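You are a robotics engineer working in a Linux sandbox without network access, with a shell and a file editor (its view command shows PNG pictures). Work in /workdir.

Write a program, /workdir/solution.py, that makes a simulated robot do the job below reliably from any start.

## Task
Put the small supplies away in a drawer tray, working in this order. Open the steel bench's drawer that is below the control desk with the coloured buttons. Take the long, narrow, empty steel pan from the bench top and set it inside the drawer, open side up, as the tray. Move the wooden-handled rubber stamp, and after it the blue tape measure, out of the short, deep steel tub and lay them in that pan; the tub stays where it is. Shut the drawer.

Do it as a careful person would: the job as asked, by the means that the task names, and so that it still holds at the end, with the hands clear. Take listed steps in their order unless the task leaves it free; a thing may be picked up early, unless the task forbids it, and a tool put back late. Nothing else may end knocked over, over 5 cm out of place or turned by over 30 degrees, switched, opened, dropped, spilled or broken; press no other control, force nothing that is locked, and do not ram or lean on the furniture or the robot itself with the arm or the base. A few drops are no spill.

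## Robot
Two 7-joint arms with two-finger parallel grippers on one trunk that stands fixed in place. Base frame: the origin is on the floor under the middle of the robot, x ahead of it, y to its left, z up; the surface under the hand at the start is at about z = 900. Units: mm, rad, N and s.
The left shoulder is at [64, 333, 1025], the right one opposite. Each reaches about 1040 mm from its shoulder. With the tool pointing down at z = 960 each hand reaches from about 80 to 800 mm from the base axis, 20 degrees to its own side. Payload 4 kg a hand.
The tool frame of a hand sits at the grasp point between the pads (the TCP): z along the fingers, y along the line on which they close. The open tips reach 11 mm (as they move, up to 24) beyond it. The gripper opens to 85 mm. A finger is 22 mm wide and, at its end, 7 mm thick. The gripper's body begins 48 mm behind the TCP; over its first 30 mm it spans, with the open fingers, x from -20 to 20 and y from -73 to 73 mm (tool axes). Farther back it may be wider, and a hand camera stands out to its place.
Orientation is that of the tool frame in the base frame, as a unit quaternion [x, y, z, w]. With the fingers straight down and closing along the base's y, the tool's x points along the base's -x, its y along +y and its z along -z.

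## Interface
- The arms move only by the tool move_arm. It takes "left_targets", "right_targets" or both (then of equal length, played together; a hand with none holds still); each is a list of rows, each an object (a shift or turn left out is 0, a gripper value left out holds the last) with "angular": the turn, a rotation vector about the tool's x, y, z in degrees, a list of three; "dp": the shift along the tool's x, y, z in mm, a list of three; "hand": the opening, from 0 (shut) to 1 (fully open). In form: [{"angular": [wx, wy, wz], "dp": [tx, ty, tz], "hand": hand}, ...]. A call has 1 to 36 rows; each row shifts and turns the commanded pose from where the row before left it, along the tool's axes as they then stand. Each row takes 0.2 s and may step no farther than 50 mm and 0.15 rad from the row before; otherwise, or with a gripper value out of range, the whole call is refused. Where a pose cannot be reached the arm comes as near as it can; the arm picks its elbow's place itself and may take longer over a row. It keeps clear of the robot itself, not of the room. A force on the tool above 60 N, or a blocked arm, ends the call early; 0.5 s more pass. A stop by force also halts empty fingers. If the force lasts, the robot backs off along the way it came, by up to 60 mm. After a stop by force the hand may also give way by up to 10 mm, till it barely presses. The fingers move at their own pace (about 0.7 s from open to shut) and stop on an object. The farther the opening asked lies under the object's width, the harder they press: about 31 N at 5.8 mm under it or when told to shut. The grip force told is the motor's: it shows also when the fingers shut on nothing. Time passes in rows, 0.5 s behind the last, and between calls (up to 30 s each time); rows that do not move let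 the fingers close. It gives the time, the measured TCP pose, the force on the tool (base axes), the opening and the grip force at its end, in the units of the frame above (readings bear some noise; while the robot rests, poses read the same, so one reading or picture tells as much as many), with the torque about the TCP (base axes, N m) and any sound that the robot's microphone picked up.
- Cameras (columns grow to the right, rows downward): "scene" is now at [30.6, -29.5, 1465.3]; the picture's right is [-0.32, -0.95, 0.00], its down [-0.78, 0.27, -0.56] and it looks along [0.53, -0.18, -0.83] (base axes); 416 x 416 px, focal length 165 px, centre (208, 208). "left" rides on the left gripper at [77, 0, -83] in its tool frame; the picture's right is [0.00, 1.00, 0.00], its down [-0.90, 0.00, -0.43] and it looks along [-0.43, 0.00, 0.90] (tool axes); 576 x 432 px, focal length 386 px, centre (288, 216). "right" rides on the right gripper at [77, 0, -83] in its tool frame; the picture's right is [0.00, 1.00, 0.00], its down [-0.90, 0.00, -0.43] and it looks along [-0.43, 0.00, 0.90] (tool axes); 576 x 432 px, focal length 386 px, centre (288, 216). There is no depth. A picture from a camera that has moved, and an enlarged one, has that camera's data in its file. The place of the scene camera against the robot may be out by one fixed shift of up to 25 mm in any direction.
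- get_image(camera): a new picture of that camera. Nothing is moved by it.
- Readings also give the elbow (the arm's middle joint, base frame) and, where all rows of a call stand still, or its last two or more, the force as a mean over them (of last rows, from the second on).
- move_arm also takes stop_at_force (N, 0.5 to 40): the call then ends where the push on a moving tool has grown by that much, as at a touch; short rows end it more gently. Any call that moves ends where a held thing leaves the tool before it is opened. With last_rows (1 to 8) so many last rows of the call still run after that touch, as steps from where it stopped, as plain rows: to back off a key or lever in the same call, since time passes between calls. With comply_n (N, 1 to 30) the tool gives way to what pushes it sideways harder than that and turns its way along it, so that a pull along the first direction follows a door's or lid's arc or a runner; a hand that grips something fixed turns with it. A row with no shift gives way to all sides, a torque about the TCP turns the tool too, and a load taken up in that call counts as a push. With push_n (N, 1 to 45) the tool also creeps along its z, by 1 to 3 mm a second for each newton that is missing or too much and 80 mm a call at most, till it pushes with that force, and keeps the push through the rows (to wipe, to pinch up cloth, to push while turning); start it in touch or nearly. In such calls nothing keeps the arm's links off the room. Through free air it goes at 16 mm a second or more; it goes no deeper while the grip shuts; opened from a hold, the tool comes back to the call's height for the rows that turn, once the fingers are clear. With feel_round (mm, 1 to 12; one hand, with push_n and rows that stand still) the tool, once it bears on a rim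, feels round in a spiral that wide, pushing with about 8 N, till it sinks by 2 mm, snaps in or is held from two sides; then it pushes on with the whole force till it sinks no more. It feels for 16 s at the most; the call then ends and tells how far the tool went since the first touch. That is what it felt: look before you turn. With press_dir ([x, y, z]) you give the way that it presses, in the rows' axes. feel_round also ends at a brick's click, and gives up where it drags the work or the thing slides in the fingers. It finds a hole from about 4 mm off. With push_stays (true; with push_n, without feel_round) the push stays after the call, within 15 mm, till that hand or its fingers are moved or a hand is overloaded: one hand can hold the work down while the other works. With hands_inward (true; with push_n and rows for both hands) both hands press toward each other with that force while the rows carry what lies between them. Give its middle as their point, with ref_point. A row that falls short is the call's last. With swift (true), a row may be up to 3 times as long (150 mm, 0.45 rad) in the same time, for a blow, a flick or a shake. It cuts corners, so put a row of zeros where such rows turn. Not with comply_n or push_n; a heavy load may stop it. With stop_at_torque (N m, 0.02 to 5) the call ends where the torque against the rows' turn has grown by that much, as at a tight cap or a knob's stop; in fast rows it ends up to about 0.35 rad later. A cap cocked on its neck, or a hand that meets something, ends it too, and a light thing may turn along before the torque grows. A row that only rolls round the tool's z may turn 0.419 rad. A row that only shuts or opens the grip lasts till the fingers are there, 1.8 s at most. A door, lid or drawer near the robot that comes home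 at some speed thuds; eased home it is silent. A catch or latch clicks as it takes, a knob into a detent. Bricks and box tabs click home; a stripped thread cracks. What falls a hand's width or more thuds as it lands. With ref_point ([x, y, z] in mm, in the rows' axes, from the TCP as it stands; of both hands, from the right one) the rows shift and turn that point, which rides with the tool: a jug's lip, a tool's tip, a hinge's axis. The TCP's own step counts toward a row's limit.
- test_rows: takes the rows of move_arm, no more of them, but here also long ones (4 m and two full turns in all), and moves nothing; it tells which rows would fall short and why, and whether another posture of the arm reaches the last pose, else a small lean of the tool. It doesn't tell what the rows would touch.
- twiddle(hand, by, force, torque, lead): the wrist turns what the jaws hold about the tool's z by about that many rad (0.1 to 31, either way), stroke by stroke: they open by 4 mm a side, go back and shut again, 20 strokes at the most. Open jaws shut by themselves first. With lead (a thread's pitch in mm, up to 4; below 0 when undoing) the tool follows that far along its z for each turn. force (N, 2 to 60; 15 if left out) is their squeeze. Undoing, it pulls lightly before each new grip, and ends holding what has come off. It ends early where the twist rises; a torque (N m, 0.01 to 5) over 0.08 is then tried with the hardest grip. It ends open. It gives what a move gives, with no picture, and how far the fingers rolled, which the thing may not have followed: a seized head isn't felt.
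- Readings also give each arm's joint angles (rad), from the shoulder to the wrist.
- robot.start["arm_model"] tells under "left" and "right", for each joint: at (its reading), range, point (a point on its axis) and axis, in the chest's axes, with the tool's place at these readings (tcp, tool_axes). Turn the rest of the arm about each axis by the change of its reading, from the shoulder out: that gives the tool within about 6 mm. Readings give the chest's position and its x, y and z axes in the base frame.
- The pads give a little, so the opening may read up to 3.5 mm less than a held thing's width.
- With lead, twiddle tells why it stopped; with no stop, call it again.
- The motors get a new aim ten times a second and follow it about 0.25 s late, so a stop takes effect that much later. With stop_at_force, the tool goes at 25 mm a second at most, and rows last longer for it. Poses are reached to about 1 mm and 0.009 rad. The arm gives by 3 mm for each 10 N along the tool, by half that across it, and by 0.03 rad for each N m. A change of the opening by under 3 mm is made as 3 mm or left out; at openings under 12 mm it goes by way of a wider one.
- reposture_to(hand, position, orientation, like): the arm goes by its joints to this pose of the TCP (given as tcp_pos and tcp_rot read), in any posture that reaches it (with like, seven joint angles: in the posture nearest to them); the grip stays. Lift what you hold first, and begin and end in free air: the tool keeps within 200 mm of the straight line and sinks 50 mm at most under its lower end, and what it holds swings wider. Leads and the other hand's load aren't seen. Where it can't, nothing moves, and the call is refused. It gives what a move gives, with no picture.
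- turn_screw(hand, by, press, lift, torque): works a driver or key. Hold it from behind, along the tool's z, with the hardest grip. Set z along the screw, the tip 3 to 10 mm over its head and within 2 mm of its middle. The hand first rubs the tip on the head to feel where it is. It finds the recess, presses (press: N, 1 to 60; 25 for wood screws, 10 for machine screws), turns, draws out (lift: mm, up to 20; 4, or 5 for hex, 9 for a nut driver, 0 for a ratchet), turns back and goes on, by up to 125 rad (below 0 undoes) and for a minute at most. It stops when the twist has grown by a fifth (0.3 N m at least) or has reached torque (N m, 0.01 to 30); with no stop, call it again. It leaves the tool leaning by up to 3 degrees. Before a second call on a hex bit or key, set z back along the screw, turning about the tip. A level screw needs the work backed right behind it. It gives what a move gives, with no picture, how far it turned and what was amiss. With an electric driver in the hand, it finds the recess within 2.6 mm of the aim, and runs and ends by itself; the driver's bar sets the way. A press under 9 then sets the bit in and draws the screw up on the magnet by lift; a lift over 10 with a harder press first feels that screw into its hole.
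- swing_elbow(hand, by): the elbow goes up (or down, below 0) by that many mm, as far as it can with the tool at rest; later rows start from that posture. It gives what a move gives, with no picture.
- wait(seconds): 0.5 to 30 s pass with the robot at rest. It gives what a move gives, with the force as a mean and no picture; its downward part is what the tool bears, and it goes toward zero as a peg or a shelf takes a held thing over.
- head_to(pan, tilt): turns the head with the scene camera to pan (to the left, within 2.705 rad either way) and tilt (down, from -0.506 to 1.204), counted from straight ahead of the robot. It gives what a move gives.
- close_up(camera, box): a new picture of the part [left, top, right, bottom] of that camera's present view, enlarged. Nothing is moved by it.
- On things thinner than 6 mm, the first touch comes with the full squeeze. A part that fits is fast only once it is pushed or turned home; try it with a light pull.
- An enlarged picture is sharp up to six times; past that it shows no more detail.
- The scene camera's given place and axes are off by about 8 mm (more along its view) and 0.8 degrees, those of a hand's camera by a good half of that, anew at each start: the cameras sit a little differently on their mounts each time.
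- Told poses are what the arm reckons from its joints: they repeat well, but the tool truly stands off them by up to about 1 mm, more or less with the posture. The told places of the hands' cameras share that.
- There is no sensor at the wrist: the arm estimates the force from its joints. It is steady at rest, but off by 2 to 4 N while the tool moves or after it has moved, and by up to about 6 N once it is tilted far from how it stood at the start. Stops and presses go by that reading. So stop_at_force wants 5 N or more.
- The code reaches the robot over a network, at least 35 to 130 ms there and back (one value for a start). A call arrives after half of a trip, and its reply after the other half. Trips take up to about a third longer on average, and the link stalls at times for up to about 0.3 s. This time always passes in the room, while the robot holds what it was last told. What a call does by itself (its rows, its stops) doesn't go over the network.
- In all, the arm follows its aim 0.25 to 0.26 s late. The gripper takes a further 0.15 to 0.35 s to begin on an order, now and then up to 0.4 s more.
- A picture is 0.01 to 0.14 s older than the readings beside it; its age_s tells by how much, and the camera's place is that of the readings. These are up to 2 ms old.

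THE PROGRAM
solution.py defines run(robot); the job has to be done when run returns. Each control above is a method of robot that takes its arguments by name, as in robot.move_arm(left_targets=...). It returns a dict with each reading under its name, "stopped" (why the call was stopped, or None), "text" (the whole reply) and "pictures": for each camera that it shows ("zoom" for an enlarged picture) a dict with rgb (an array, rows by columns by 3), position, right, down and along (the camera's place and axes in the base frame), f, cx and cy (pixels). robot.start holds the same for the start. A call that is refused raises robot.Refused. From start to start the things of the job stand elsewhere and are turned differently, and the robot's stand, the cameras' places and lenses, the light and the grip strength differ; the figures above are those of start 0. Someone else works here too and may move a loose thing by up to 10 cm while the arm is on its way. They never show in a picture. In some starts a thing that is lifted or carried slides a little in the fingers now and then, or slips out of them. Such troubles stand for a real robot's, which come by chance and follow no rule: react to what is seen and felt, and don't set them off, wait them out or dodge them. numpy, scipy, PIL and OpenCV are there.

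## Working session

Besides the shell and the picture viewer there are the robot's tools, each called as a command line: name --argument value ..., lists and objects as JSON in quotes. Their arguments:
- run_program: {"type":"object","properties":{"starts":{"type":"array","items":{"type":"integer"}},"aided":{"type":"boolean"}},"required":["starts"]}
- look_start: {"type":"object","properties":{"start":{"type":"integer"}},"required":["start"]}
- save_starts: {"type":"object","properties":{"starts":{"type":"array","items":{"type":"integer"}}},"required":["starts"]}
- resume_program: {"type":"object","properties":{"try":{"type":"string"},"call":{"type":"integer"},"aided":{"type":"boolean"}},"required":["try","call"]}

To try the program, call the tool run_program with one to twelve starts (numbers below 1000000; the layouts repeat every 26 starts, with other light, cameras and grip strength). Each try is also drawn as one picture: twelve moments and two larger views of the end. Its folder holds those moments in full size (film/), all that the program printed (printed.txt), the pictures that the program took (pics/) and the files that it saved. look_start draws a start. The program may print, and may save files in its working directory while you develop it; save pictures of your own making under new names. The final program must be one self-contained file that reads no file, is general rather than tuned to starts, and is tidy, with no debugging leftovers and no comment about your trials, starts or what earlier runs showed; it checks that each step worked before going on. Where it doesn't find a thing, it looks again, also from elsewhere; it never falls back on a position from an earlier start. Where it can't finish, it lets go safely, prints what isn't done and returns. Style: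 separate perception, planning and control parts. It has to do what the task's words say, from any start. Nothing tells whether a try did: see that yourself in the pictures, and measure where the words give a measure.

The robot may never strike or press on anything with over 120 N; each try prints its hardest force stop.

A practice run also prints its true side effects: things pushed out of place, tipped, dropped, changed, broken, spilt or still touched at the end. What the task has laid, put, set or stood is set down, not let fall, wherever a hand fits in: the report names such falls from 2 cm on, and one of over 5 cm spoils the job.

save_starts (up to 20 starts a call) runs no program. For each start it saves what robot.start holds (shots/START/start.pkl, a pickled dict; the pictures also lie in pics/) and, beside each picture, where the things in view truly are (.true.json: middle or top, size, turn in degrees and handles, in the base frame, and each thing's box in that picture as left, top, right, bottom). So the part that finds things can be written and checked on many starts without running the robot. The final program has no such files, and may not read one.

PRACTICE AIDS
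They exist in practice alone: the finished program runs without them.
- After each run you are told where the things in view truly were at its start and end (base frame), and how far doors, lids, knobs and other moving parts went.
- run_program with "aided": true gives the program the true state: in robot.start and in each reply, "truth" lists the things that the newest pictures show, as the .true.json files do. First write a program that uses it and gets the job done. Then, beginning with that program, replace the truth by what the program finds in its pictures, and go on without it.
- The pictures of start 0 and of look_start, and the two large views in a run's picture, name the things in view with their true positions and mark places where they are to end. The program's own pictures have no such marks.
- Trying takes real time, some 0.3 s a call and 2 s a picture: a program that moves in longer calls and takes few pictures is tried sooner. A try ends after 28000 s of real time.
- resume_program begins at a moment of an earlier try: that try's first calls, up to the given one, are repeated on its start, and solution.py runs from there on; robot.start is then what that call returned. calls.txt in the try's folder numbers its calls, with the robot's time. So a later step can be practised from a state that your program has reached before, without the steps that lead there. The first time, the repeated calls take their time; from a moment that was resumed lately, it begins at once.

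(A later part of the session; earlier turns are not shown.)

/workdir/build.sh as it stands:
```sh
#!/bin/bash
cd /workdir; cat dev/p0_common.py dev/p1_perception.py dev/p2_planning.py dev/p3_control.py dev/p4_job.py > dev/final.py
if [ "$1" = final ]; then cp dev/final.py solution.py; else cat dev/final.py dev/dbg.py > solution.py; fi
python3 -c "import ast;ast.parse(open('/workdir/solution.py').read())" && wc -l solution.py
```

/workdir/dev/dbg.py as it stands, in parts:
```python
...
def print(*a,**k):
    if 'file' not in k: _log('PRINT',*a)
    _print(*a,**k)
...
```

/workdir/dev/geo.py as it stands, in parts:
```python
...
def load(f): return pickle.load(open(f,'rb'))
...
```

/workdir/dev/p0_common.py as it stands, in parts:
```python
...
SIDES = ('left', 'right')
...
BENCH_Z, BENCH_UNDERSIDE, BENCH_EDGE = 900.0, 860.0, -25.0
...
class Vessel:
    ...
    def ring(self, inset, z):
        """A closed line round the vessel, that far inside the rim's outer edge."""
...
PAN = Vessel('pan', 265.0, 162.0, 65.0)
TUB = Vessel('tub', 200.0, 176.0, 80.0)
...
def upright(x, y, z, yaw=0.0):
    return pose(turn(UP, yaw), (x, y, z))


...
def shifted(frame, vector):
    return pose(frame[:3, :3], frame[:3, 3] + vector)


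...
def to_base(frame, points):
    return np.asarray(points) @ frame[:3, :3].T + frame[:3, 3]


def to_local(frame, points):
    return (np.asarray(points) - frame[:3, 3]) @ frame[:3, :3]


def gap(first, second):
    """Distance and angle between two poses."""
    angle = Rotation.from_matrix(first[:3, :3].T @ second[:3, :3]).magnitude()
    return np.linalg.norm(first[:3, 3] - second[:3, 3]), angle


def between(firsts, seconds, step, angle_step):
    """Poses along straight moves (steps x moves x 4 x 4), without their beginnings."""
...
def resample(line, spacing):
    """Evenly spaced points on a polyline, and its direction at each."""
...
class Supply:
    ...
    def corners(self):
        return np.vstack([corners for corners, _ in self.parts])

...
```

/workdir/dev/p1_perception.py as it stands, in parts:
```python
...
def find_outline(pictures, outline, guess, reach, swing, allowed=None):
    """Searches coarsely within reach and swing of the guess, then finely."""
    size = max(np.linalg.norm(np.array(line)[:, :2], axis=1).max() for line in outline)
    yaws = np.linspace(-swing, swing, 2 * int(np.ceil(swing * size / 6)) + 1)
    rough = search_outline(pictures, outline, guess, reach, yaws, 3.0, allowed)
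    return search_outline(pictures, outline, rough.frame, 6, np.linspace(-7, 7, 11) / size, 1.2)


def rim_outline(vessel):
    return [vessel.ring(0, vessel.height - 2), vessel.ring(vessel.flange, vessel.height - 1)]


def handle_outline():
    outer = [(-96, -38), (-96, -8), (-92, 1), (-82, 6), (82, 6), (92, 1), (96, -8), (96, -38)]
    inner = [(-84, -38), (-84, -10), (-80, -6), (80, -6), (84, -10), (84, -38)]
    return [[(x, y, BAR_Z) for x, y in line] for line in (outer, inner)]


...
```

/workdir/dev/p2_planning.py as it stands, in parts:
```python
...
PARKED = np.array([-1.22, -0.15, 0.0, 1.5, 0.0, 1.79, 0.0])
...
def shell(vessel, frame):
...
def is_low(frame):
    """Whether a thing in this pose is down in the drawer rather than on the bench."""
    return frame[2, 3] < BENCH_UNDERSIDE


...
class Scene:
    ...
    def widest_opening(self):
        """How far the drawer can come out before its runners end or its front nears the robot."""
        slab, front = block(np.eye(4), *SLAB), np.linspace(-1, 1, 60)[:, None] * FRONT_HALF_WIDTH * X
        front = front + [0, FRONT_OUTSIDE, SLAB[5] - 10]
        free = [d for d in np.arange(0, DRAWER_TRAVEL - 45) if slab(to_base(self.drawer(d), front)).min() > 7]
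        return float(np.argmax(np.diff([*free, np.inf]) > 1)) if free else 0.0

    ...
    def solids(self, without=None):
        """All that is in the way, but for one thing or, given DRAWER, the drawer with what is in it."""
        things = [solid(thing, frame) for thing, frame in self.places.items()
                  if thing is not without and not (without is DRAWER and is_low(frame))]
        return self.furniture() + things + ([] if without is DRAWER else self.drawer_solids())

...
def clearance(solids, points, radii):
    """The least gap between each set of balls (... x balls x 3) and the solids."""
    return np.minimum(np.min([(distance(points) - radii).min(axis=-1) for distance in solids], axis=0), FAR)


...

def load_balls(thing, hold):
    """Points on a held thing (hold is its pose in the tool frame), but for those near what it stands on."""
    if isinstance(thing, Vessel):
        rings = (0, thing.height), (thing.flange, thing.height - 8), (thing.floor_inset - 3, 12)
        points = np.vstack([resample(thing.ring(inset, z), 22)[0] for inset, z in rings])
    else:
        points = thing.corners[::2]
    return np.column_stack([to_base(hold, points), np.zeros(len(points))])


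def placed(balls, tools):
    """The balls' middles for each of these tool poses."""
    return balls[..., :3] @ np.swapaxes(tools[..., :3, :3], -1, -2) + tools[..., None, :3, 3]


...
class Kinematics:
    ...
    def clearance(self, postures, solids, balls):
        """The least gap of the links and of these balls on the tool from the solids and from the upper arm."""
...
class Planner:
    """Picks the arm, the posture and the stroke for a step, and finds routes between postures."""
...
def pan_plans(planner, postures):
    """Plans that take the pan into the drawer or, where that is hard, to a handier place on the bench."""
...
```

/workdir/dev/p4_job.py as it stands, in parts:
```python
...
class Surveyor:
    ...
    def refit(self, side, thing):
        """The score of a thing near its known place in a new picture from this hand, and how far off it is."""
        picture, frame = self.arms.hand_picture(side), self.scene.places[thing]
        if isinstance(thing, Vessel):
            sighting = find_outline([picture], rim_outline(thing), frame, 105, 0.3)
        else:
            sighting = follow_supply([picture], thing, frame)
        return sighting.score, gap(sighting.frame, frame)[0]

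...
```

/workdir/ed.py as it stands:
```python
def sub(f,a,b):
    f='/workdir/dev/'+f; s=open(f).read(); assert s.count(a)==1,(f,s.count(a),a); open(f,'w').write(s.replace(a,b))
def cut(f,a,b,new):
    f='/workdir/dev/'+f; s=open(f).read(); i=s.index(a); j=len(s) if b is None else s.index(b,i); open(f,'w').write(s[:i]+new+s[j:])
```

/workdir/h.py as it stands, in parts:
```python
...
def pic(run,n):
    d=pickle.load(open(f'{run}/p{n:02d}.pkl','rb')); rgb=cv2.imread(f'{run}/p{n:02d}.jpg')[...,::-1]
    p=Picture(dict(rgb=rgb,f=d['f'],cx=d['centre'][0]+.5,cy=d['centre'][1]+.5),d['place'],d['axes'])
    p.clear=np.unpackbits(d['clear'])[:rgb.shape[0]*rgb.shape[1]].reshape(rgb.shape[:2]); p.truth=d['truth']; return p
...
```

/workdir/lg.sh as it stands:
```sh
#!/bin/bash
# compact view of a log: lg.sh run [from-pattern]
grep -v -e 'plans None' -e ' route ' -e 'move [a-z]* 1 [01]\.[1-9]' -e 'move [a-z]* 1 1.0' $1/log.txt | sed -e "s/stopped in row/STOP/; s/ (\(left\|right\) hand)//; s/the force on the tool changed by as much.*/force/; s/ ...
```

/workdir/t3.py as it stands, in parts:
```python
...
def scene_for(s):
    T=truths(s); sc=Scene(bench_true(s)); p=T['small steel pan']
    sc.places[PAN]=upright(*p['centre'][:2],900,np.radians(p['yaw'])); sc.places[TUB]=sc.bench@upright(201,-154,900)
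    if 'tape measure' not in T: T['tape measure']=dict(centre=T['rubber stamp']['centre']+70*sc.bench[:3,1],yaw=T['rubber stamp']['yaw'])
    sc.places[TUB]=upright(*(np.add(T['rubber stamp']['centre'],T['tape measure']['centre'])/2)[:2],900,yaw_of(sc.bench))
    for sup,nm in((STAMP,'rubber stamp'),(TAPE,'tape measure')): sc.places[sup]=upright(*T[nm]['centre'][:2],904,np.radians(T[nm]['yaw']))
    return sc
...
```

```bash
cd /workdir && for d in runs/027_start2 runs/027_start20; do echo == $d; cat $d/printed.txt | tail -20 | cut -c1-250; ./lg.sh $d 200 | sed -n '/plans stamp/,$p' | head -90; done
```

```text
== runs/027_start2
wall 449s cpu 53s pics 33
[ 133.4 #69] plans stamp 3600 20 right cost 1.93 (1.30) grip [804.0, -58.0, 961.0] tilt 28 w 31.0 end [540.0, 86.0, 796.0] gap 7.5 1.0s
[ 143.6 #74] follow stamp [15] score 0.68 [1.0, 0.5, 0.0] err [-1.0, -0.6, -0.5] yaw 5.7 tilt 0/0
[ 146.2 #75]   move right 2  {sf: 9} tcp [778.6, -64.4, 1008.9] F [-0.7, -0.7, 1.0] w 47.2  
[ 146.2 #76] follow stamp [16] score 0.68 [0.5, 0.0, 0.0] err [-1.5, -1.1, -0.5] yaw 2.9 tilt 0/0
[ 149.1 #77]   move right 2  {sf: 9} tcp [803.3, -58.4, 960.4] F [1.4, -0.3, 0.5] w 47.2  
[ 151.0 #78]   move right 1 0.0 tcp [803.6, -58.8, 967.0] F [0.4, -0.2, 7.0] w 30.0 g 44.3  
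[ 153.7 #79]   move right 10  tcp [792.0, -57.4, 1071.4] F [0.0, -0.5, 2.0] w 30.0  
[ 155.4 #80]   move right 5  tcp [708.2, -10.0, 1069.1] F [1.0, -1.3, 2.5] w 30.0  
[ 157.0 #81]   move right 5  tcp [627.2, 38.1, 1065.7] F [2.3, -0.3, -0.5] w 30.0  
[ 158.8 #82]   move right 6  tcp [539.6, 85.5, 1065.6] F [0.9, -1.0, -0.2] w 30.0  
[ 158.8 #83] outline pan [17] score 0.69 [495.7, 52.8, 735.0] err [-6.3, 3.8, -0.5] yaw -0.3 tilt 0/0 0.3s
[ 170.9 #84]   move right 10  {sf: 7} tcp [539.8, 86.4, 802.6] F [1.1, -0.1, -0.5] w 30.0 STOP 10: force
[ 172.1 #85]   move right 1  {sf: 12} tcp [540.0, 86.6, 802.5] F [1.7, 0.3, 0.6] w 30.0 STOP 1: force
[ 175.2 #87]   move right 7  tcp [520.7, 76.8, 885.4] F [0.3, 0.3, 1.1] w 47.2  
[ 181.2 #91] outline pan [18] score 0.90 [499.9, 47.7, 735.0] err [-2.1, -1.3, -0.5] yaw -0.3 tilt 0/0 1.0s
[ 181.2 #91] find stamp [18] score 0.68 [539.9, 90.2, 777.5] err [-2.1, -0.8, -0.5] yaw 0.9 tilt 0/0 0.7s
[ 184.3 #93] find stamp [18, 19] score 0.70 [539.9, 90.7, 777.5] err [-2.1, -0.3, -0.5] yaw 0.5 tilt 0/0 1.4s
[ 184.3 #93] find tape measure [18, 19] score 0.27 [386.5, -35.7, 751.5] err [-372.5, -33.7, -185.5] yaw -79.7 tilt 90/1 1.4s
[ 190.1 #95] outline tub [20] score 0.89 [779.8, -29.0, 900.0] err [-1.2, -0.0, 0.0] yaw -0.5 tilt 0/0 0.8s
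[ 190.1 #95] find tape measure [20] score 0.70 [758.3, -2.5, 937.0] err [-0.7, -0.5, 0.0] yaw -0.6 tilt 0/1 0.8s
[ 192.9 #97] find tape measure [20, 21] score 0.72 [757.8, -2.5, 937.0] err [-1.2, -0.5, 0.0] yaw -0.2 tilt 0/1 1.7s
[ 192.9 #97] find stamp [20, 21] score 0.00 [0.0, 0.0, 38.5] err [-542.0, -91.0, -739.5] yaw -49.0 tilt 0/0 0.0s
[ 192.9 #97] plans tape measure 3600 55 left cost 10.27 (5.91) grip [765.0, -13.0, 937.0] tilt 26 w 70.0 end [462.0, -1.0, 772.0] gap 2.4 5.3s
[ 192.9 #97] plans tape measure 1600 20 right cost 7.37 (4.90) grip [751.0, -7.0, 977.0] tilt 30 w 32.5 end [773.0, -34.0, 977.0] gap 3.8 0.7s
[ 216.3 #104] follow tape measure [22] score 0.70 [1.0, -1.0, 0.0] err [-0.2, -1.5, 0.0] yaw -0.2 tilt 0/1
[ 218.7 #105]   move right 2  {sf: 9} tcp [729.1, -24.0, 1024.8] F [0.6, -0.7, 0.5] w 40.0  
[ 218.7 #106] follow tape measure [23] score 0.67 [1.0, -0.5, 0.0] err [-0.2, -1.0, 0.0] yaw -0.2 tilt 0/1
[ 221.6 #107]   move right 2  {sf: 9} tcp [751.6, -7.7, 976.8] F [1.3, -0.4, 1.1] w 40.0  
[ 222.8 #108]   move right 1 0.0 tcp [750.4, -7.8, 976.9] F [0.2, -0.6, 1.1] w 32.0 g 44.0  
[ 223.6 #109]   move right 1  tcp [750.4, -7.9, 977.2] F [0.7, 0.2, -1.0] w 32.0  
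[ 224.4 #110]   move right 1  tcp [758.4, -15.5, 978.2] F [0.2, -1.9, -2.4] w 32.0  
[ 225.2 #111]   move right 1  tcp [765.4, -24.5, 978.6] F [3.2, 0.9, -1.8] w 32.0  
[ 226.1 #112]   move right 1  tcp [772.8, -33.3, 978.7] F [2.1, 0.0, -1.6] w 32.0  
[ 229.7 #114]   move right 7  tcp [754.4, -47.7, 1065.7] F [2.8, -0.8, -0.2] w 40.4  
[ 236.6 #119] outline pan [24] score 0.90 [501.4, 47.5, 735.0] err [-0.6, -1.5, -0.5] yaw -0.1 tilt 0/0 1.0s
[ 240.5 #121] outline tub [25] score 0.85 [780.8, -29.5, 900.0] err [-0.2, -0.5, 0.0] yaw -0.5 tilt 0/0 0.8s
[ 240.5 #121] find tape measure [25] score 0.73 [780.8, -29.5, 937.0] err [-0.2, 0.5, 0.0] yaw 1.4 tilt 0/1 0.8s
[ 243.4 #123] find tape measure [25, 26] score 0.73 [780.8, -30.0, 937.0] err [-0.2, -0.0, 0.0] yaw 0.4 tilt 0/1 1.6s
[ 243.4 #123] find stamp [25, 26] score 0.24 [654.0, 28.2, 915.8] err [112.0, -62.8, 137.8] yaw -1.1 tilt 90/0 1.0s
[ 243.4 #123] plans tape measure 3600 20 right cost 0.88 (0.73) grip [780.0, -30.0, 951.0] tilt 26 w 32.5 end [464.0, 10.0, 786.0] gap 9.8 1.1s
[ 250.7 #127] follow tape measure [27] score 0.71 [-0.5, -0.5, 0.0] err [-0.7, -0.5, 0.0] yaw 0.4 tilt 0/1
[ 253.1 #128]   move right 2  {sf: 9} tcp [760.6, -44.2, 1000.3] F [1.2, 0.5, 1.9] w 48.4  
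[ 253.1 #129] follow tape measure [28] score 0.68 [-0.5, 0.5, 0.0] err [-0.7, 0.5, 0.0] yaw 0.4 tilt 0/1
[ 256.0 #130]   move right 2  {sf: 9} tcp [780.0, -30.5, 950.3] F [2.1, -0.1, 0.9] w 48.4  
[ 257.4 #131]   move right 1 0.0 tcp [779.8, -30.6, 950.8] F [2.2, 0.1, 0.5] w 32.0 g 44.0  
[ 259.9 #132]   move right 10  tcp [772.2, -29.7, 1059.9] F [1.6, -1.4, -1.8] w 32.0  
[ 261.7 #133]   move right 6  tcp [672.3, -16.1, 1057.1] F [1.8, -2.3, -1.7] w 32.0  
[ 263.5 #134]   move right 6  tcp [568.8, -2.7, 1055.1] F [1.1, -1.7, -3.8] w 32.0  
[ 265.4 #135]   move right 6  tcp [463.7, 10.3, 1055.4] F [1.7, 0.4, -2.0] w 32.0  
[ 265.4 #136] outline pan [29] score 0.76 [499.9, 47.3, 735.0] err [-2.1, -1.7, -0.5] yaw -0.5 tilt 0/0 0.4s
[ 277.7 #137]   move right 10  {sf: 7} tcp [464.2, 10.7, 785.9] F [0.9, -1.2, -1.6] w 32.0 STOP 10: force
[ 281.1 #139]   move right 8  tcp [450.0, -4.0, 876.4] F [0.7, -0.4, -0.6] w 48.4  
[ 284.7 #142] outline pan [30] score 0.83 [500.7, 47.5, 735.0] err [-1.3, -1.5, 0.5] yaw -0.2 tilt 0/0 1.1s
[ 284.7 #142] find tape measure [30] score 0.74 [464.7, 11.0, 772.0] err [-0.3, -1.0, 0.0] yaw -1.0 tilt 0/1 0.8s
[ 288.3 #144] find tape measure [30, 31] score 0.74 [464.7, 10.5, 772.0] err [-0.3, -1.5, 0.0] yaw -1.0 tilt 0/1 1.6s
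[ 288.3 #144] find stamp [30, 31] score 0.71 [540.7, 89.5, 777.5] err [-1.3, -1.5, -0.5] yaw 0.3 tilt 0/0 1.5s
[ 288.3 #144] plans drawer 360 21 right cost 1.69 (0.70) grip [327.0, 123.0, 793.0] tilt 45 w 12.0 end [525.0, -78.0, 793.0] gap 10.2 0.7s
[ 303.9 #150]   move right 3  {sf: 12} tcp [327.3, 123.2, 792.7] F [0.5, 0.9, 2.9] w 34.0  
[ 305.3 #151]   move right 1 0.0 tcp [327.0, 123.4, 792.6] F [-0.5, 1.9, 3.0] w 11.6 g 43.5  
[ 309.4 #152]   move right 18  {'comply_n': 8} tcp [500.8, -51.2, 792.1] F [-12.5, 13.3, 2.2] w 11.6  
[ 311.6 #153]   move right 8  tcp [519.0, -69.4, 792.1] F [-13.2, 14.6, 1.8] w 11.6  
[ 314.0 #154]   move right 9  tcp [525.7, -76.0, 792.1] F [-14.8, 16.0, 2.2] w 11.6  
[ 315.4 #155]   move right 4  tcp [525.7, -76.1, 792.1] F [-17.0, 19.4, 2.2] w 11.6  
[ 316.8 #156]   move right 4  tcp [525.8, -76.2, 792.0] F [-20.2, 20.2, 4.9] w 11.6  
[ 318.2 #157]   move right 4  tcp [525.9, -76.2, 791.9] F [-21.6, 21.6, 7.4] w 11.6  
[ 319.6 #158]   move right 4  tcp [525.9, -76.3, 791.8] F [-24.7, 23.0, 11.3] w 11.6  
[ 320.5 #159]   move right 2  tcp [525.9, -76.3, 791.8] F [-18.0, 21.0, 4.8] w 11.6  
[ 323.3 #161]   move right 5  tcp [498.9, -91.0, 841.5] F [0.3, 1.0, 3.6] w 32.0  
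[ 333.1 #166] outline handle [32] score 0.68 [521.7, -71.4, 0.0] err [-1.9, 7.0] yaw -1.73 now -0.0 0.1s
== runs/027_start20
wall 458s cpu 67s pics 34
[ 120.4 #65] plans stamp 3600 20 left cost 0.96 (0.71) grip [664.0, 272.0, 960.0] tilt 14 w 31.0 end [535.0, 36.0, 795.0] gap 9.4 0.9s
[ 133.9 #71] follow stamp [16] score 0.71 [0.0, 0.0, 0.0] err [-0.6, -0.1, -0.5] yaw 4.8 tilt 0/0
[ 136.2 #72]   move left 2  {sf: 9} tcp [655.0, 282.4, 1012.8] F [0.6, 0.9, 0.9] w 47.3  
[ 136.2 #73] follow stamp [17] score 0.74 [0.0, -1.0, 0.0] err [-0.6, -1.1, -0.5] yaw 4.8 tilt 0/0
[ 139.0 #74]   move left 2  {sf: 9} tcp [664.1, 272.5, 960.4] F [-0.6, -0.1, 1.1] w 47.3  
[ 140.7 #75]   move left 1 0.0 tcp [664.1, 272.6, 960.5] F [-0.6, -0.2, 1.3] w 30.0 g 26.9  
[ 143.0 #76]   move left 9  tcp [659.0, 270.7, 1066.7] F [0.1, -0.5, -0.7] w 30.0  
[ 144.6 #77]   move left 5  tcp [620.4, 193.7, 1064.6] F [0.0, 2.1, 1.0] w 30.0  
[ 146.2 #78]   move left 5  tcp [577.4, 114.7, 1064.0] F [-0.2, 0.6, 1.0] w 30.0  
[ 147.7 #79]   move left 5  tcp [535.0, 36.0, 1063.7] F [-1.0, 0.6, 2.2] w 30.0  
[ 147.7 #80] outline pan [18] score 0.70 [571.0, 0.3, 735.0] err [1.0, 0.3, -0.5] yaw -0.2 tilt 0/0 0.3s
[ 159.9 #81]   move left 10  {sf: 7} tcp [535.7, 36.2, 797.1] F [0.4, 1.4, 0.7] w 30.0 STOP 10: force
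[ 163.0 #83]   move left 7  tcp [525.7, 42.9, 889.2] F [0.5, 0.7, -1.5] w 47.6  
[ 168.5 #87] outline pan [19] score 0.92 [570.0, 1.0, 735.0] err [-0.0, 1.0, -0.5] yaw 0.5 tilt 0/0 1.0s
[ 168.5 #87] find stamp [19] score 0.74 [533.5, 36.0, 777.5] err [0.5, 1.0, -0.5] yaw 0.9 tilt 0/0 0.7s
[ 172.2 #89] find stamp [19, 20] score 0.73 [533.0, 36.5, 777.5] err [-0.0, 1.5, -0.5] yaw 0.3 tilt 0/0 1.4s
[ 172.2 #89] find tape measure [19, 20] score 0.00 [-0.5, 0.0, 33.0] err [-609.5, -228.0, -904.0] yaw 49.0 tilt 0/1 0.0s
[ 179.0 #93] outline tub [21] score 0.86 [635.3, 252.0, 900.0] err [-0.7, 1.0, 0.0] yaw -0.5 tilt 0/0 0.8s
[ 179.0 #93] find tape measure [21] score 0.66 [609.3, 229.0, 937.0] err [0.3, 1.0, 0.0] yaw -0.3 tilt 0/1 0.8s
[ 182.5 #95] find tape measure [21, 22] score 0.67 [609.3, 229.0, 937.0] err [0.3, 1.0, 0.0] yaw 0.1 tilt 0/1 1.5s
[ 182.5 #95] find stamp [21, 22] score 0.34 [564.8, 120.0, 938.5] err [31.8, 85.0, 160.5] yaw -2.0 tilt 0/0 1.1s
[ 182.5 #95] plans tape measure 3600 56 left cost 7.37 (4.96) grip [619.0, 236.0, 937.0] tilt 19 w 70.0 end [618.0, -37.0, 772.0] gap 4.1 11.3s
[ 182.5 #95] plans tape measure 1800 60 left cost 2.88 (2.50) grip [610.0, 229.0, 949.0] tilt 0 w 70.0 end [636.0, 252.0, 949.0] gap 9.6 2.2s
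[ 214.6 #99] follow tape measure [23] score 0.72 [1.0, -0.5, 0.0] err [1.3, 0.5, 0.0] yaw 0.1 tilt 0/1
[ 216.9 #100]   move left 2  {sf: 9} tcp [609.6, 229.0, 1003.1] F [-0.5, 0.0, 0.8] w 85.1  
[ 216.9 #101] follow tape measure [24] score 0.72 [1.5, 1.0, 0.0] err [1.8, 2.0, 0.0] yaw 0.1 tilt 0/1
[ 219.8 #102]   move left 2  {sf: 9} tcp [609.2, 228.5, 948.4] F [-0.3, 1.1, 1.1] w 85.1  
[ 221.5 #103]   move left 1 0.0 tcp [609.4, 228.5, 948.9] F [-1.2, 1.5, 0.7] w 70.8 g 26.4  
[ 222.2 #104]   move left 1  tcp [609.5, 228.4, 949.7] F [-1.0, 0.9, -2.6] w 70.8  
[ 223.0 #105]   move left 1  tcp [618.6, 236.9, 949.6] F [0.7, -0.1, -1.8] w 70.8  
[ 223.7 #106]   move left 1  tcp [627.3, 243.3, 950.8] F [-0.1, 0.7, -3.1] w 70.8  
[ 224.5 #107]   move left 1  tcp [635.9, 251.8, 950.4] F [-0.1, 0.4, -3.2] w 70.8  
[ 227.6 #109]   move left 7  tcp [635.4, 252.6, 1044.7] F [0.4, -1.1, 0.4] w 85.1  
[ 233.5 #113] outline pan [25] score 0.92 [569.8, 0.7, 735.0] err [-0.2, 0.7, -0.5] yaw 0.5 tilt 0/0 1.0s
[ 237.0 #115] outline tub [26] score 0.88 [635.3, 251.7, 900.0] err [-0.7, 0.7, 0.0] yaw -0.5 tilt 0/0 0.8s
[ 237.0 #115] find tape measure [26] score 0.75 [634.8, 252.7, 937.0] err [-0.2, 0.7, 0.0] yaw 0.7 tilt 0/1 0.8s
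[ 240.0 #117] find tape measure [26, 27] score 0.75 [634.8, 252.7, 937.0] err [-0.2, 0.7, 0.0] yaw 0.1 tilt 0/1 1.6s
[ 240.0 #117] find stamp [26, 27] score 0.38 [566.3, 118.7, 938.5] err [33.3, 83.7, 160.5] yaw -9.3 tilt 0/0 1.0s
[ 240.0 #117] plans tape measure 3600 20 left cost 0.51 (0.29) grip [635.0, 252.0, 951.0] tilt 10 w 32.5 end [607.0, -37.0, 786.0] gap 10.1 1.6s
[ 247.6 #121] follow tape measure [28] score 0.73 [0.0, -0.0, 0.0] err [-0.2, 0.7, 0.0] yaw 0.1 tilt 0/1
[ 249.9 #122]   move left 2  {sf: 9} tcp [628.5, 259.3, 1004.8] F [0.2, -0.6, 0.5] w 49.3  
[ 249.9 #123] follow tape measure [29] score 0.71 [0.0, 1.0, 0.0] err [-0.2, 1.7, 0.0] yaw 0.1 tilt 0/1
[ 252.7 #124]   move left 2  {sf: 9} tcp [635.0, 252.8, 950.8] F [-0.7, 2.1, 3.3] w 49.3  
[ 254.3 #125]   move left 1 0.0 tcp [635.0, 252.8, 951.0] F [0.2, 1.6, 2.9] w 31.9 g 27.2  
[ 256.6 #126]   move left 9  tcp [632.7, 252.4, 1056.6] F [0.2, 0.0, -1.6] w 31.9  
[ 258.2 #127]   move left 5  tcp [625.6, 155.7, 1054.6] F [-1.4, 2.3, -1.3] w 31.9  
[ 259.7 #128]   move left 5  tcp [615.7, 60.0, 1054.0] F [0.1, 1.0, -3.9] w 31.9  
[ 261.3 #129]   move left 5  tcp [605.9, -36.5, 1055.1] F [1.1, 2.2, -2.2] w 31.9  
[ 261.3 #130] outline pan [30] score 0.70 [568.3, 0.7, 735.0] err [-1.7, 0.7, -0.5] yaw 0.2 tilt 0/0 0.3s
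[ 273.1 #131]   move left 10  {sf: 7} tcp [606.1, -36.0, 792.1] F [-0.1, 0.3, -0.7] w 31.9 STOP 10: force
[ 274.4 #132]   move left 1  {sf: 12} tcp [606.4, -36.7, 791.3] F [-1.1, 1.0, -0.6] w 31.9 STOP 1: force
[ 277.7 #134]   move left 7  tcp [600.8, -30.2, 880.3] F [-0.5, -0.4, -0.1] w 48.4  
[ 281.1 #137] outline pan [31] score 0.91 [569.5, 0.4, 735.0] err [-0.5, 0.4, 0.5] yaw 0.4 tilt 0/0 1.1s
[ 281.1 #137] find tape measure [31] score 0.73 [606.5, -36.6, 772.0] err [-0.5, 0.4, 0.0] yaw 0.4 tilt 0/1 0.8s
[ 284.6 #139] find tape measure [31, 32] score 0.73 [606.5, -36.6, 772.0] err [-0.5, 0.4, 0.0] yaw -0.4 tilt 0/1 1.6s
[ 284.6 #139] find stamp [31, 32] score 0.74 [533.5, 34.9, 777.5] err [0.5, -0.1, -0.5] yaw -2.6 tilt 0/0 1.6s
[ 284.6 #139] plans drawer 360 12 left cost 1.83 (0.70) grip [437.0, -238.0, 793.0] tilt 45 w 12.0 end [673.0, -0.0, 793.0] gap 10.2 0.4s
[ 302.1 #146]   move left 3  {sf: 12} tcp [437.7, -237.4, 792.4] F [-0.3, 1.8, 1.3] w 33.9  
[ 303.3 #147]   move left 1 0.0 tcp [437.5, -237.8, 792.6] F [-1.6, 1.7, 1.1] w 11.5 g 27.1  
[ 308.1 #148]   move left 21  {'comply_n': 8} tcp [653.7, -20.8, 792.4] F [-11.8, -3.6, 3.6] w 11.5  
[ 309.8 #149]   move left 6  tcp [666.2, -8.5, 792.4] F [-10.9, -5.5, 2.7] w 11.5  
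[ 312.2 #150]   move left 9  tcp [672.9, -1.6, 792.2] F [-10.4, -5.8, 2.8] w 11.5  ['heard: thud']
[ 313.5 #151]   move left 4  tcp [673.3, -1.2, 792.1] F [-16.1, -6.1, 3.7] w 11.5  
[ 314.9 #152]   move left 4  tcp [673.3, -1.2, 792.1] F [-19.8, -8.3, 4.6] w 11.5  
[ 316.2 #153]   move left 4  tcp [673.4, -1.2, 792.1] F [-24.7, -9.1, 5.6] w 11.5  
[ 317.6 #154]   move left 4  tcp [674.6, -1.3, 791.3] F [-28.0, -11.2, 2.9] w 11.5  
[ 318.5 #155]   move left 2  tcp [674.6, -1.3, 791.3] F [-21.5, -11.6, 0.7] w 11.5  
[ 321.8 #157]   move left 5  tcp [643.7, 3.7, 841.0] F [0.4, 2.0, 1.5] w 31.9  
[ 327.0 #161] outline handle [33] score 0.72 [669.5, -8.4, 0.0] err [0.8, 8.5] yaw -0.98 now -0.0 0.1s
```

```bash
cd /workdir && for d in runs/027_start2 runs/027_start20; do echo == $d; python3 - <<E
import pickle,glob
last=None
for f in sorted(glob.glob('$d/p*.pkl')):
    p=pickle.load(open(f,'rb')); t=p['truth'].get('scrap tub')
    if t and t['centre']!=last: print(f,p['state'].get('t'),t['centre'],t['yaw']); last=t['centre']
E
./lg.sh $d 200 | sed -n '/plans pan/,/plans stamp/p' | head -40; done
```

```text
== runs/027_start2
runs/027_start2/p05.pkl 35.1 [778.0, -42.0, 940.0] -135.0
runs/027_start2/p12.pkl 126.6 [781.0, -29.0, 940.0] -144.0
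[  86.4 #45] plans pan 2736 20 right cost 1.10 (0.10) grip [507.0, -307.0, 937.0] tilt 18 w 13.0 end [421.0, -33.0, 772.0] gap 7.9 0.9s
[  94.7 #50] outline pan [10] score 0.89 [610.9, -253.2, 900.0] err [-1.1, 0.8, 0.5] yaw -0.1 tilt 0/0 0.3s
[  97.4 #51]   move right 2  {sf: 9} tcp [491.7, -314.9, 988.5] F [0.8, -2.1, 1.5] w 50.4  
[  97.4 #52] outline pan [11] score 0.88 [611.1, -253.2, 900.0] err [-0.9, 0.8, 0.5] yaw -0.6 tilt 0/0 0.3s
[ 100.6 #53]   move right 2  {sf: 9} tcp [507.3, -307.4, 936.5] F [0.2, 0.6, 0.6] w 50.4  
[ 102.2 #54]   move right 1 0.0 tcp [507.1, -307.7, 936.9] F [-0.8, -0.6, 0.2] w 13.2 g 40.5  
[ 103.5 #55]   move right 3  tcp [507.3, -307.7, 971.7] F [1.4, -1.1, -4.0] w 13.2  
[ 105.1 #56]   move right 5  tcp [476.8, -216.8, 971.6] F [-1.4, -0.1, -4.6] w 13.2  
[ 106.7 #57]   move right 5  tcp [448.7, -125.6, 971.0] F [2.3, -1.1, -5.5] w 13.2  
[ 108.2 #58]   move right 5  tcp [421.3, -32.8, 970.7] F [0.4, -0.2, -6.0] w 13.2  
[ 117.2 #59]   move right 7  {sf: 7} tcp [419.5, -32.8, 772.0] F [2.3, 1.2, 0.5] w 13.2 STOP 7: force
[ 120.9 #61]   move right 7  tcp [413.4, -42.5, 864.7] F [-0.6, -0.2, -0.3] w 33.2  
[ 126.6 #65] outline pan [12] score 0.90 [499.8, 47.8, 735.0] err [-2.2, -1.2, -0.5] yaw -0.3 tilt 0/0 1.1s
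[ 130.5 #67] outline tub [13] score 0.90 [779.5, -29.1, 900.0] err [-1.5, -0.1, 0.0] yaw -0.4 tilt 0/0 0.8s
[ 130.5 #67] find stamp [13] score 0.64 [800.0, -58.6, 942.5] err [-2.0, -0.6, -0.5] yaw -0.0 tilt 0/0 0.7s
[ 133.4 #69] find stamp [13, 14] score 0.65 [800.0, -59.1, 942.5] err [-2.0, -1.1, -0.5] yaw -0.0 tilt 0/0 1.4s
[ 133.4 #69] find tape measure [13, 14] score 0.65 [758.5, -2.6, 937.0] err [-0.5, -0.6, 0.0] yaw -0.6 tilt 0/1 1.6s
[ 133.4 #69] plans stamp 3600 20 right cost 1.93 (1.30) grip [804.0, -58.0, 961.0] tilt 28 w 31.0 end [540.0, 86.0, 796.0] gap 7.5 1.0s
== runs/027_start20
runs/027_start20/p00.pkl 0.0 [643.0, 248.0, 940.0] -45.0
runs/027_start20/p13.pkl 113.7 [636.0, 251.0, 940.0] -49.0
[  77.1 #42] plans pan 576 20 left cost 3.65 (3.48) grip [803.0, 6.0, 942.0] tilt 38 w 13.0 end [523.0, -45.0, 777.0] gap 10.4 0.7s
[  82.1 #46] outline pan [11] score 0.74 [835.0, 64.4, 900.0] err [1.0, 0.4, 0.5] yaw 0.3 tilt 0/0 0.3s
[  84.8 #47]   move left 2  {sf: 9} tcp [767.9, 7.9, 983.8] F [-0.9, 1.1, 0.9] w 50.1  
[  84.8 #48] outline pan [12] score 0.68 [835.0, 64.2, 900.0] err [1.0, 0.2, 0.5] yaw 0.0 tilt 0/0 0.3s
[  87.9 #49]   move left 2  {sf: 9} tcp [803.3, 5.8, 940.9] F [-0.8, 2.7, 2.7] w 50.1  
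[  89.3 #50]   move left 1 0.0 tcp [803.2, 5.7, 940.9] F [0.8, 2.1, 1.3] w 14.3 g 24.1  
[  90.4 #51]   move left 3  tcp [802.9, 6.1, 976.0] F [-1.9, 1.5, -1.1] w 14.3  
[  92.0 #52]   move left 5  tcp [709.1, -12.9, 977.1] F [1.0, 0.3, -2.9] w 14.3  
[  93.5 #53]   move left 5  tcp [616.0, -28.6, 976.9] F [-1.1, 1.2, -1.8] w 14.3  
[  95.2 #54]   move left 5  tcp [522.8, -45.4, 976.4] F [-1.0, 0.9, -1.0] w 14.3  
[ 104.3 #55]   move left 7  {sf: 7} tcp [523.0, -45.3, 776.0] F [-1.1, 1.0, -0.9] w 14.3 STOP 7: force
[ 107.6 #57]   move left 8  tcp [496.9, -34.8, 861.6] F [0.6, 1.5, 2.8] w 33.3  
[ 113.7 #61] outline pan [13] score 0.91 [569.6, 0.2, 735.0] err [-0.4, 0.2, -0.5] yaw 0.4 tilt 0/0 1.1s
[ 117.6 #63] outline tub [14] score 0.87 [635.4, 251.9, 900.0] err [-0.6, 0.9, 0.0] yaw -0.6 tilt 0/0 0.8s
[ 117.6 #63] find stamp [14] score 0.70 [663.9, 275.9, 942.5] err [0.9, 1.9, -0.5] yaw -0.9 tilt 0/0 0.7s
[ 120.4 #65] find stamp [14, 15] score 0.70 [662.4, 273.9, 942.5] err [-0.6, -0.1, -0.5] yaw -0.9 tilt 0/0 1.4s
[ 120.4 #65] find tape measure [14, 15] score 0.62 [608.9, 228.9, 937.0] err [-0.1, 0.9, 0.0] yaw -0.9 tilt 0/1 1.7s
[ 120.4 #65] plans stamp 3600 20 left cost 0.96 (0.71) grip [664.0, 272.0, 960.0] tilt 14 w 31.0 end [535.0, 36.0, 795.0] gap 9.4 0.9s
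```

```bash
cd /workdir && cat h.py; cat t15.py; nproc
```

```text
import sys,glob,pickle,time,numpy as np,cv2
exec(open('dev/final.py').read())
def pic(run,n):
    d=pickle.load(open(f'{run}/p{n:02d}.pkl','rb')); rgb=cv2.imread(f'{run}/p{n:02d}.jpg')[...,::-1]
    p=Picture(dict(rgb=rgb,f=d['f'],cx=d['centre'][0]+.5,cy=d['centre'][1]+.5),d['place'],d['axes'])
    p.clear=np.unpackbits(d['clear'])[:rgb.shape[0]*rgb.shape[1]].reshape(rgb.shape[:2]); p.truth=d['truth']; return p
def draw(p,sup,frame,half=70):
    im=p.rgb.copy()
    for c,k in sup.parts:
        h=cv2.convexHull((p.project(to_base(frame,c))*8).astype(np.int32)); cv2.polylines(im,[h],True,(255,0,0) if k==BODY else (0,255,0),1,cv2.LINE_AA,3)
    m=p.project(sup.middle(frame)); M=np.array([[2,0,half*2-2*m[0]],[0,2,half*2-2*m[1]]],float)
    return cv2.warpAffine(im,M,(half*4,half*4))
def mont(ims,cols,out):
    while len(ims)%cols: ims.append(0*ims[0])
    cv2.imwrite(out,np.vstack([np.hstack(ims[i:i+cols]) for i in range(0,len(ims),cols)])[...,::-1])
SUP={'stamp':(STAMP,'rubber stamp'),'tape measure':(TAPE,'tape measure')}
def true_bench(p):
    d=p.truth['stationery drawer']; n=unit(d['axis']); return upright(*d['handles'][0][:2],0,np.arctan2(n[1],n[0])-np.pi/2)
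def dots(p,im,frame,lines,col):
    for l in lines:
        for q in p.project(to_base(frame,resample(l,7)[0])): cv2.circle(im,tuple(int(round(v)) for v in np.clip(q,-1e4,1e4)),1,col,-1)
exec(open('t3.py').read().split("if __name__")[0])
cv2.setNumThreads(1)
rng=np.random.default_rng(int(sys.argv[1]))
for s in map(int,sys.argv[2:]):
    st=load(f'/workdir/shots/{s}/start.pkl'); sc=scene_for(s); pl=Planner(st,sc); post={x:PARKED for x in SIDES}
    sc.opening=sc.widest_opening(); sc.rolls=[(-160,-164,760),(-150,-324,783)]; sc.places[PAN]=pan_goals(sc)[0][0]; o=''; T=0
    for sup in (STAMP,TAPE):
        o+=f' | {sup.name[:2]}'
        for i in range(4):
            sc.places[sup]=shifted(sc.places[sup],np.append(rng.normal(size=2)*1.2,0))
            t=time.process_time(); r=supply_plans(pl,post,sup); T=max(T,time.process_time()-t)
            if not r: o+=' NONE'; break
            q=r[0].stroke; g=q.poses[q.grip]; tipz=g[2,3]+fingertip(q.width)*g[2,2]-904
            o+=f' {r[0].side[0]}{r[0].cost:.1f} w{q.width:.0f} tip{tipz:.0f} L{sup.bottom(q.poses[q.grip+1]@q.hold):.0f}'; sc.places[sup]=q.poses[q.release]@q.hold
            if sup in sc.in_pan(): break
            m=to_local(sc.places[TUB],sup.middle(sc.places[sup])); o+=f'>({m[0]:.0f},{m[1]:.0f},{np.degrees(yaw_of(sc.places[sup])-yaw_of(sc.bench))%180:.0f})'
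    print(s,o,f'{T:.0f}s',flush=True)
2
```

```bash
cd /workdir && cat > t17.py <<'E'
exec(open('h.py').read())
cv2.setNumThreads(1)
for run in sorted(glob.glob('runs/0*')):
    try: fits=pickle.load(open(run+'/fits.pkl','rb'))
    except Exception: continue
    for f in fits:
        if f[0]=='pan' and len(f)==7 and f[3] in (105,) or (f[0]=='pan' and len(f)==7 and abs(f[4])<1 and len(f[1])==1):
            try: p=pic(run,f[1][0])
            except Exception as e: continue
            t=p.truth.get('small steel pan')
            if not t: continue
            g=f[2]; true=np.linalg.norm(g[:2,3]-t['centre'][:2])
            near=find_outline([p],rim_outline(PAN),g,3,0); far=find_outline([p],rim_outline(PAN),g,105,0.3)
            print(run[5:],f[1][0],'low' if is_low(g) else 'top',f'true {true:.0f} near {near.score:.2f} {gap(near.frame,g)[0]:.0f} far {far.score:.2f} {gap(far.frame,g)[0]:.0f} diff {far.score-near.score:.2f}',flush=True)
E
timeout 560 python3 t17.py > v/t17.txt; wc -l v/t17.txt; echo "--- moved"; awk '$5>8' v/t17.txt; echo "--- unmoved, far slid or weak"; awk '$5<=8 && ($11>9 || $7<0.58 || $13>0.05)' v/t17.txt
```

```text
260 v/t17.txt
--- moved
012_start20 11 top true 51 near 0.31 13 far 0.81 71 diff 0.50
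012_start5 10 top true 62 near 0.21 5 far 0.87 62 diff 0.66
018_start22 11 top true 64 near 0.24 12 far 0.93 62 diff 0.69
018_start29 10 top true 60 near 0.20 8 far 0.86 55 diff 0.67
019_start40 11 top true 85 near 0.19 9 far 0.27 18 diff 0.08
019_start41 9 top true 84 near 0.09 7 far 0.88 84 diff 0.80
026_start24 9 top true 50 near 0.01 10 far 0.87 49 diff 0.86
026_start56 10 top true 67 near 0.20 9 far 0.82 67 diff 0.62
027_start120 12 top true 94 near 0.06 9 far 0.27 43 diff 0.20
027_start19 10 top true 53 near 0.36 8 far 0.80 55 diff 0.43
--- unmoved, far slid or weak
011_start1 13 top true 5 near 0.17 9 far 0.17 12 diff 0.01
012_start0 11 top true 1 near 0.15 8 far 0.22 100 diff 0.07
012_start20 15 top true 4 near 0.23 1 far 0.34 101 diff 0.10
012_start3 11 top true 1 near 0.23 1 far 0.22 6 diff -0.00
017_start11 16 low true 1 near 0.80 1 far 0.44 140 diff -0.36
017_start13 10 top true 1 near 0.74 3 far 0.74 13 diff -0.00
017_start13 19 low true 1 near 0.82 2 far 0.42 140 diff -0.40
017_start15 11 top true 1 near 0.77 1 far 0.77 27 diff 0.00
017_start15 20 low true 3 near 0.83 1 far 0.49 63 diff -0.34
017_start17 25 low true 1 near 0.55 1 far 0.55 1 diff -0.00
018_start25 13 top true 2 near 0.67 1 far 0.67 13 diff -0.00
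018_start26 17 low true 2 near 0.93 1 far 0.45 70 diff -0.48
018_start30 10 top true 1 near 0.78 3 far 0.86 3 diff 0.08
018_start34 17 low true 2 near 0.84 2 far 0.32 80 diff -0.52
019_start37 24 low true 0 near 0.82 1 far 0.43 137 diff -0.39
019_start40 40 low true 0 near 0.57 2 far 0.35 49 diff -0.23
019_start41 35 low true 1 near 0.87 1 far 0.51 60 diff -0.36
019_start46 38 low true 1 near 0.40 1 far 0.40 1 diff -0.00
019_start48 25 low true 1 near 0.84 0 far 0.33 79 diff -0.50
021_start38 22 low true 0 near 0.57 2 far 0.39 40 diff -0.18
025_start311 10 top true 2 near 0.64 3 far 0.64 12 diff -0.00
026_start13 16 low true 0 near 0.89 2 far 0.50 68 diff -0.39
026_start311 10 top true 2 near 0.63 10 far 0.63 12 diff -0.00
027_start0 10 top true 2 near 0.70 11 far 0.70 12 diff -0.00
027_start0 16 low true 2 near 0.90 1 far 0.43 68 diff -0.46
```

```bash
cd /workdir && python3 - <<'E'
from ed import *
sub('p4_job.py',"""            sighting = find_outline([picture], rim_outline(thing), frame, 105, 0.3)
""","""            sighting = follow_vessel([picture], thing, frame)
""")
sub('p1_perception.py',"""def handle_outline():""","""def follow_vessel(pictures, vessel, frame):
    \"\"\"Refits a vessel; a straight stretch of rim fits anywhere along itself, so the known place is preferred.\"\"\"
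    near, far = (find_outline(pictures, rim_outline(vessel), frame, *scope) for scope in ((3, 0), (105, 0.3)))
    return far if far.score > near.score + 0.12 else near


def handle_outline():""")
cut('p2_planning.py',"def load_balls","def placed",'''def load_balls(thing, hold):
    """Balls that cover a held thing (hold is its pose in the tool frame); a flange cannot pass between them."""
    if isinstance(thing, Vessel):
        wall = np.linspace((thing.flange, thing.height - 7, 5), (thing.floor_inset - 3, 14, 5), 6)
        rings = [(resample(thing.ring(inset, z), 22)[0], radius) for inset, z, radius in ((0, thing.height, 0), *wall)]
    else:
        rings = [(thing.corners[::2], 0)]
    return np.vstack([np.insert(to_base(hold, points), 3, radius, axis=1) for points, radius in rings])


''')
E
./build.sh; cat t3.py; cat t14.py
```

```text
1925 solution.py
import pickle,glob,json,sys,time
exec(open('/workdir/dev/final.py').read())
src=open('/workdir/dev/ev.py').read().split('\n',2)[2]; exec(src)
def scene_for(s):
    T=truths(s); sc=Scene(bench_true(s)); p=T['small steel pan']
    sc.places[PAN]=upright(*p['centre'][:2],900,np.radians(p['yaw'])); sc.places[TUB]=sc.bench@upright(201,-154,900)
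    if 'tape measure' not in T: T['tape measure']=dict(centre=T['rubber stamp']['centre']+70*sc.bench[:3,1],yaw=T['rubber stamp']['yaw'])
    sc.places[TUB]=upright(*(np.add(T['rubber stamp']['centre'],T['tape measure']['centre'])/2)[:2],900,yaw_of(sc.bench))
    for sup,nm in((STAMP,'rubber stamp'),(TAPE,'tape measure')): sc.places[sup]=upright(*T[nm]['centre'][:2],904,np.radians(T[nm]['yaw']))
    return sc
def show(name,pl,strokes,handled,post):
    t=time.time(); r=pl.plans(strokes,post,handled); t=time.time()-t
    if not r: print('  ',name,len(strokes),'NONE',round(t,1)); return None
    p=r[0]; s=p.stroke; g=s.poses[s.grip]; t2=time.time(); ro=pl.route(p.side,post,p.posture,hand_balls(round(s.opening),14))
    print('  ',name,len(strokes),len(r),p.side,f'cost {p.cost:.1f} ({s.cost:.1f}) z {g[2,3]:.0f} tilt {np.degrees(np.arccos(-g[2,2])):.0f} w {s.width} gap {pl.hand_gap(s,handled,12):.1f} {t:.1f}s route',None if ro is None else len(ro),round(time.time()-t2,1)); return p
if __name__=='__main__':
  for s in map(int,sys.argv[1:]):
    st=load(f'/workdir/shots/{s}/start.pkl'); sc=scene_for(s); pl=Planner(st,sc); post={x:PARKED for x in SIDES}; w=sc.widest_opening(); print(s,'widest',w)
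    p=show('open',pl,slide_strokes(sc,w),DRAWER,post)
    sc.opening=w if p is None else gap(p.stroke.poses[1],p.stroke.poses[2])[0]; sc.rolls=[(-160,-164,760),(-150,-324,783)]
    p=show(f'pan {sc.opening:.0f}',pl,carry_strokes(PAN,sc.places[PAN],pl.best_holds(pan_holds(),PAN,35),pan_goals(sc),[(925,0),(998,1.2)]),PAN,post)
    sc.places[PAN]=pan_goals(sc)[0][0]
    for sup in(STAMP,TAPE):
        t=time.time(); a=sc.places[sup]; S=carry_strokes(sup,a,pl.best_holds(supply_holds(sup,a),sup,86),supply_goals(sc,sup,a),[(990,0)])
        p=show(f'{sup.name} {time.time()-t:.1f}s',pl,S,sup,post)
        if p: sc.places[sup]=p.stroke.poses[p.stroke.release]@p.stroke.hold
    show('shut',pl,slide_strokes(sc,0),DRAWER,post)
exec(open('t3.py').read().split("if __name__")[0])
cv2.setNumThreads(1)
rng=np.random.default_rng(int(sys.argv[1]))
for s in map(int,sys.argv[3:]):
  for k in range(int(sys.argv[2])):
    sc=scene_for(s); st=load(f'/workdir/shots/{s}/start.pkl'); pl=Planner(st,sc); post={x:PARKED for x in SIDES}
    sc.opening=sc.widest_opening(); sc.rolls=[(-160,-164,760),(-150,-324,783)]; p0=pan_goals(sc)[0][0]; rim=resample(PAN.ring(0,65),15)[0]; low=resample(PAN.ring(18,40),15)[0]
    while True:
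        a=yaw_of(sc.bench)-1.57+rng.uniform(-.6,.6); p=shifted(p0,rng.uniform(65,100)*np.array([np.cos(a),np.sin(a),0])); P=to_base(p,np.vstack([rim,low]))
        if clearance(sc.drawer_solids(),P,0)>2: break
    sc.places[PAN]=p; t=time.time(); out=[]
    for i in range(3):
        break
        r=pan_plans(pl,post)
        if not r: out.append('pan NONE'); break
        q=r[0]; sc.note(PAN,q.stroke.poses[q.stroke.release]@q.stroke.hold); out.append(f'pan {q.side[0]}{q.cost:.1f} lift {(q.stroke.poses[3]-q.stroke.poses[2])[2,3]:.0f}')
    if not out:
      for sup in(STAMP,TAPE):
        r=supply_plans(pl,post,sup)
        if not r: out.append(sup.name+' NONE'); break
        q=r[0]; sc.note(sup,q.stroke.poses[q.stroke.release]@q.stroke.hold); out.append(f'{sup.name[:4]} {q.cost:.1f}{"" if sup in sc.in_pan() else " staged"}')
    x,y,_=to_local(sc.bench,p[:3,3]); print(s,int(sc.opening),f'x {x:.0f} out {y-BENCH_EDGE:.0f}',out,round(time.time()-t,1),flush=True)
```

```bash
cd /workdir && cat > t18.py <<'E'
exec(open('t3.py').read().split("if __name__")[0])
cv2.setNumThreads(1)
rng=np.random.default_rng(int(sys.argv[1])); moves=int(sys.argv[2])
dense=np.vstack([resample(PAN.ring(i,z),5)[0] for i,z in [(0,63),(7,64),*np.linspace((14.5,64),(26,2),30)]])
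for s in map(int,sys.argv[3:]):
  st=load(f'/workdir/shots/{s}/start.pkl'); o=''; T=0
  for k in range(moves+1):
    sc=scene_for(s); pl=Planner(st,sc); post={x:PARKED for x in SIDES}
    sc.opening=sc.widest_opening(); sc.rolls=[(-160,-164,760),(-150,-324,783)]; p0=sc.places[PAN]
    while k:
        a=rng.uniform(0,6.28); p=shifted(p0,rng.uniform(50,100)*np.array([np.cos(a),np.sin(a),0]))@upright(0,0,0,rng.uniform(-.35,.35))
        P=to_base(p,dense[::7])
        if clearance(sc.solids(PAN)[1:],P,0)>5 and to_local(sc.bench,to_base(p,PAN.ring(26,0)))[:,1].max()<BENCH_EDGE: sc.places[PAN]=p; break
    o+=' |'
    for i in range(4):
        t=time.process_time(); r=pan_plans(pl,post); T=max(T,time.process_time()-t)
        if not r: o+=' NONE'; break
        q=r[0].stroke; F=np.array(q.poses[q.grip:q.release+1])@q.hold
        path=np.vstack([between(F[j:j+1],F[j+1:j+2],6,0.03)[:,0] for j in range(len(F)-1)])
        g=min(shell(TUB,sc.places[TUB])(to_base(f,dense)).min() for f in path)
        o+=f' {r[0].side[0]}{r[0].cost:.1f} L{F[1][2,3]-900:.0f} g{min(g,99):.0f}'; sc.places[PAN]=F[-1]
        if is_low(F[-1]): break
        o+='>'
  print(s,o,f'{T:.0f}s',flush=True)
E
(timeout 570 python3 t18.py 1 2 $(seq 0 12) > v/a.txt &  timeout 570 python3 t18.py 2 2 $(seq 13 25) > v/b.txt; wait); cat v/a.txt v/b.txt
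```

```text
0  | r2.0 L35 g17 | r0.6 L35 g75 | r3.0 L35 g22 5s
1  | r1.6 L35 g30 | r2.0 L35 g17 | r3.0 L98 g23 6s
2  | r2.3 L98 g22 | r1.1 L35 g12 | r2.2 L98 g0 4s
3  | r1.7 L35 g37 | r1.7 L35 g18 | r1.7 L35 g53 3s
4  | r0.8 L35 g25 | r2.3 L35 g10 | r2.3 L98 g23 3s
5  | r1.5 L35 g35> r4.8 L35 g10 | r6.8 L98 g3 | r1.5 L35 g8> r5.5 L35 g7 5s
6  | r3.5 L98 g20 | r1.5 L35 g17 | l3.5 L98 g12 3s
7  | r1.4 L35 g14 | r2.5 L35 g20 | r2.6 L98 g22 4s
8  | r2.5 L98 g20 | r2.4 L98 g20 | r2.6 L98 g1 3s
9  | r1.7 L35 g41 | r2.1 L35 g14 | r1.7 L35 g51 2s
10  | r1.7 L35 g83 | r2.0 L35 g27 | r1.6 L35 g60 2s
11  | r0.7 L35 g70 | r0.7 L35 g73 | r1.4 L35 g54 2s
12  | r2.6 L98 g20 | r2.5 L35 g16 | r2.7 L98 g4 3s
13  | r2.0 L35 g20 | r2.0 L35 g35 | r2.8 L35 g18 3s
14  | l2.9 L98 g22 | l1.8 L35 g21 | l2.2 L35 g19 4s
15  | r3.2 L35 g17 | r2.0 L35 g21 | r1.5 L35 g37 5s
16  | r2.3 L35 g20 | r3.0 L35 g12 | r2.4 L35 g20 3s
17  | r2.3 L35 g25 | l2.1 L35 g25 | r2.3 L35 g19 2s
18  | r1.9 L35 g16 | r1.3 L35 g36 | r1.4 L35 g21 2s
19  | r3.0 L35 g18 | r0.9 L35 g41 | r2.2 L35 g21 3s
20  | l5.2 L35 g10 | l5.7 L98 g21 | l4.4 L35 g15 3s
21  | r1.5 L35 g59 | r1.4 L35 g43 | r1.8 L35 g70 2s
22  | r1.9 L35 g13 | r2.7 L98 g21 | r2.5 L98 g20 4s
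23  | r3.5 L98 g21 | r3.5 L98 g9 | r3.6 L98 g20 5s
24  | r1.8 L35 g83 | r1.4 L35 g64 | r1.5 L35 g50 2s
25  | r2.2 L35 g77 | r2.1 L35 g25 | r2.2 L35 g22 4s
```

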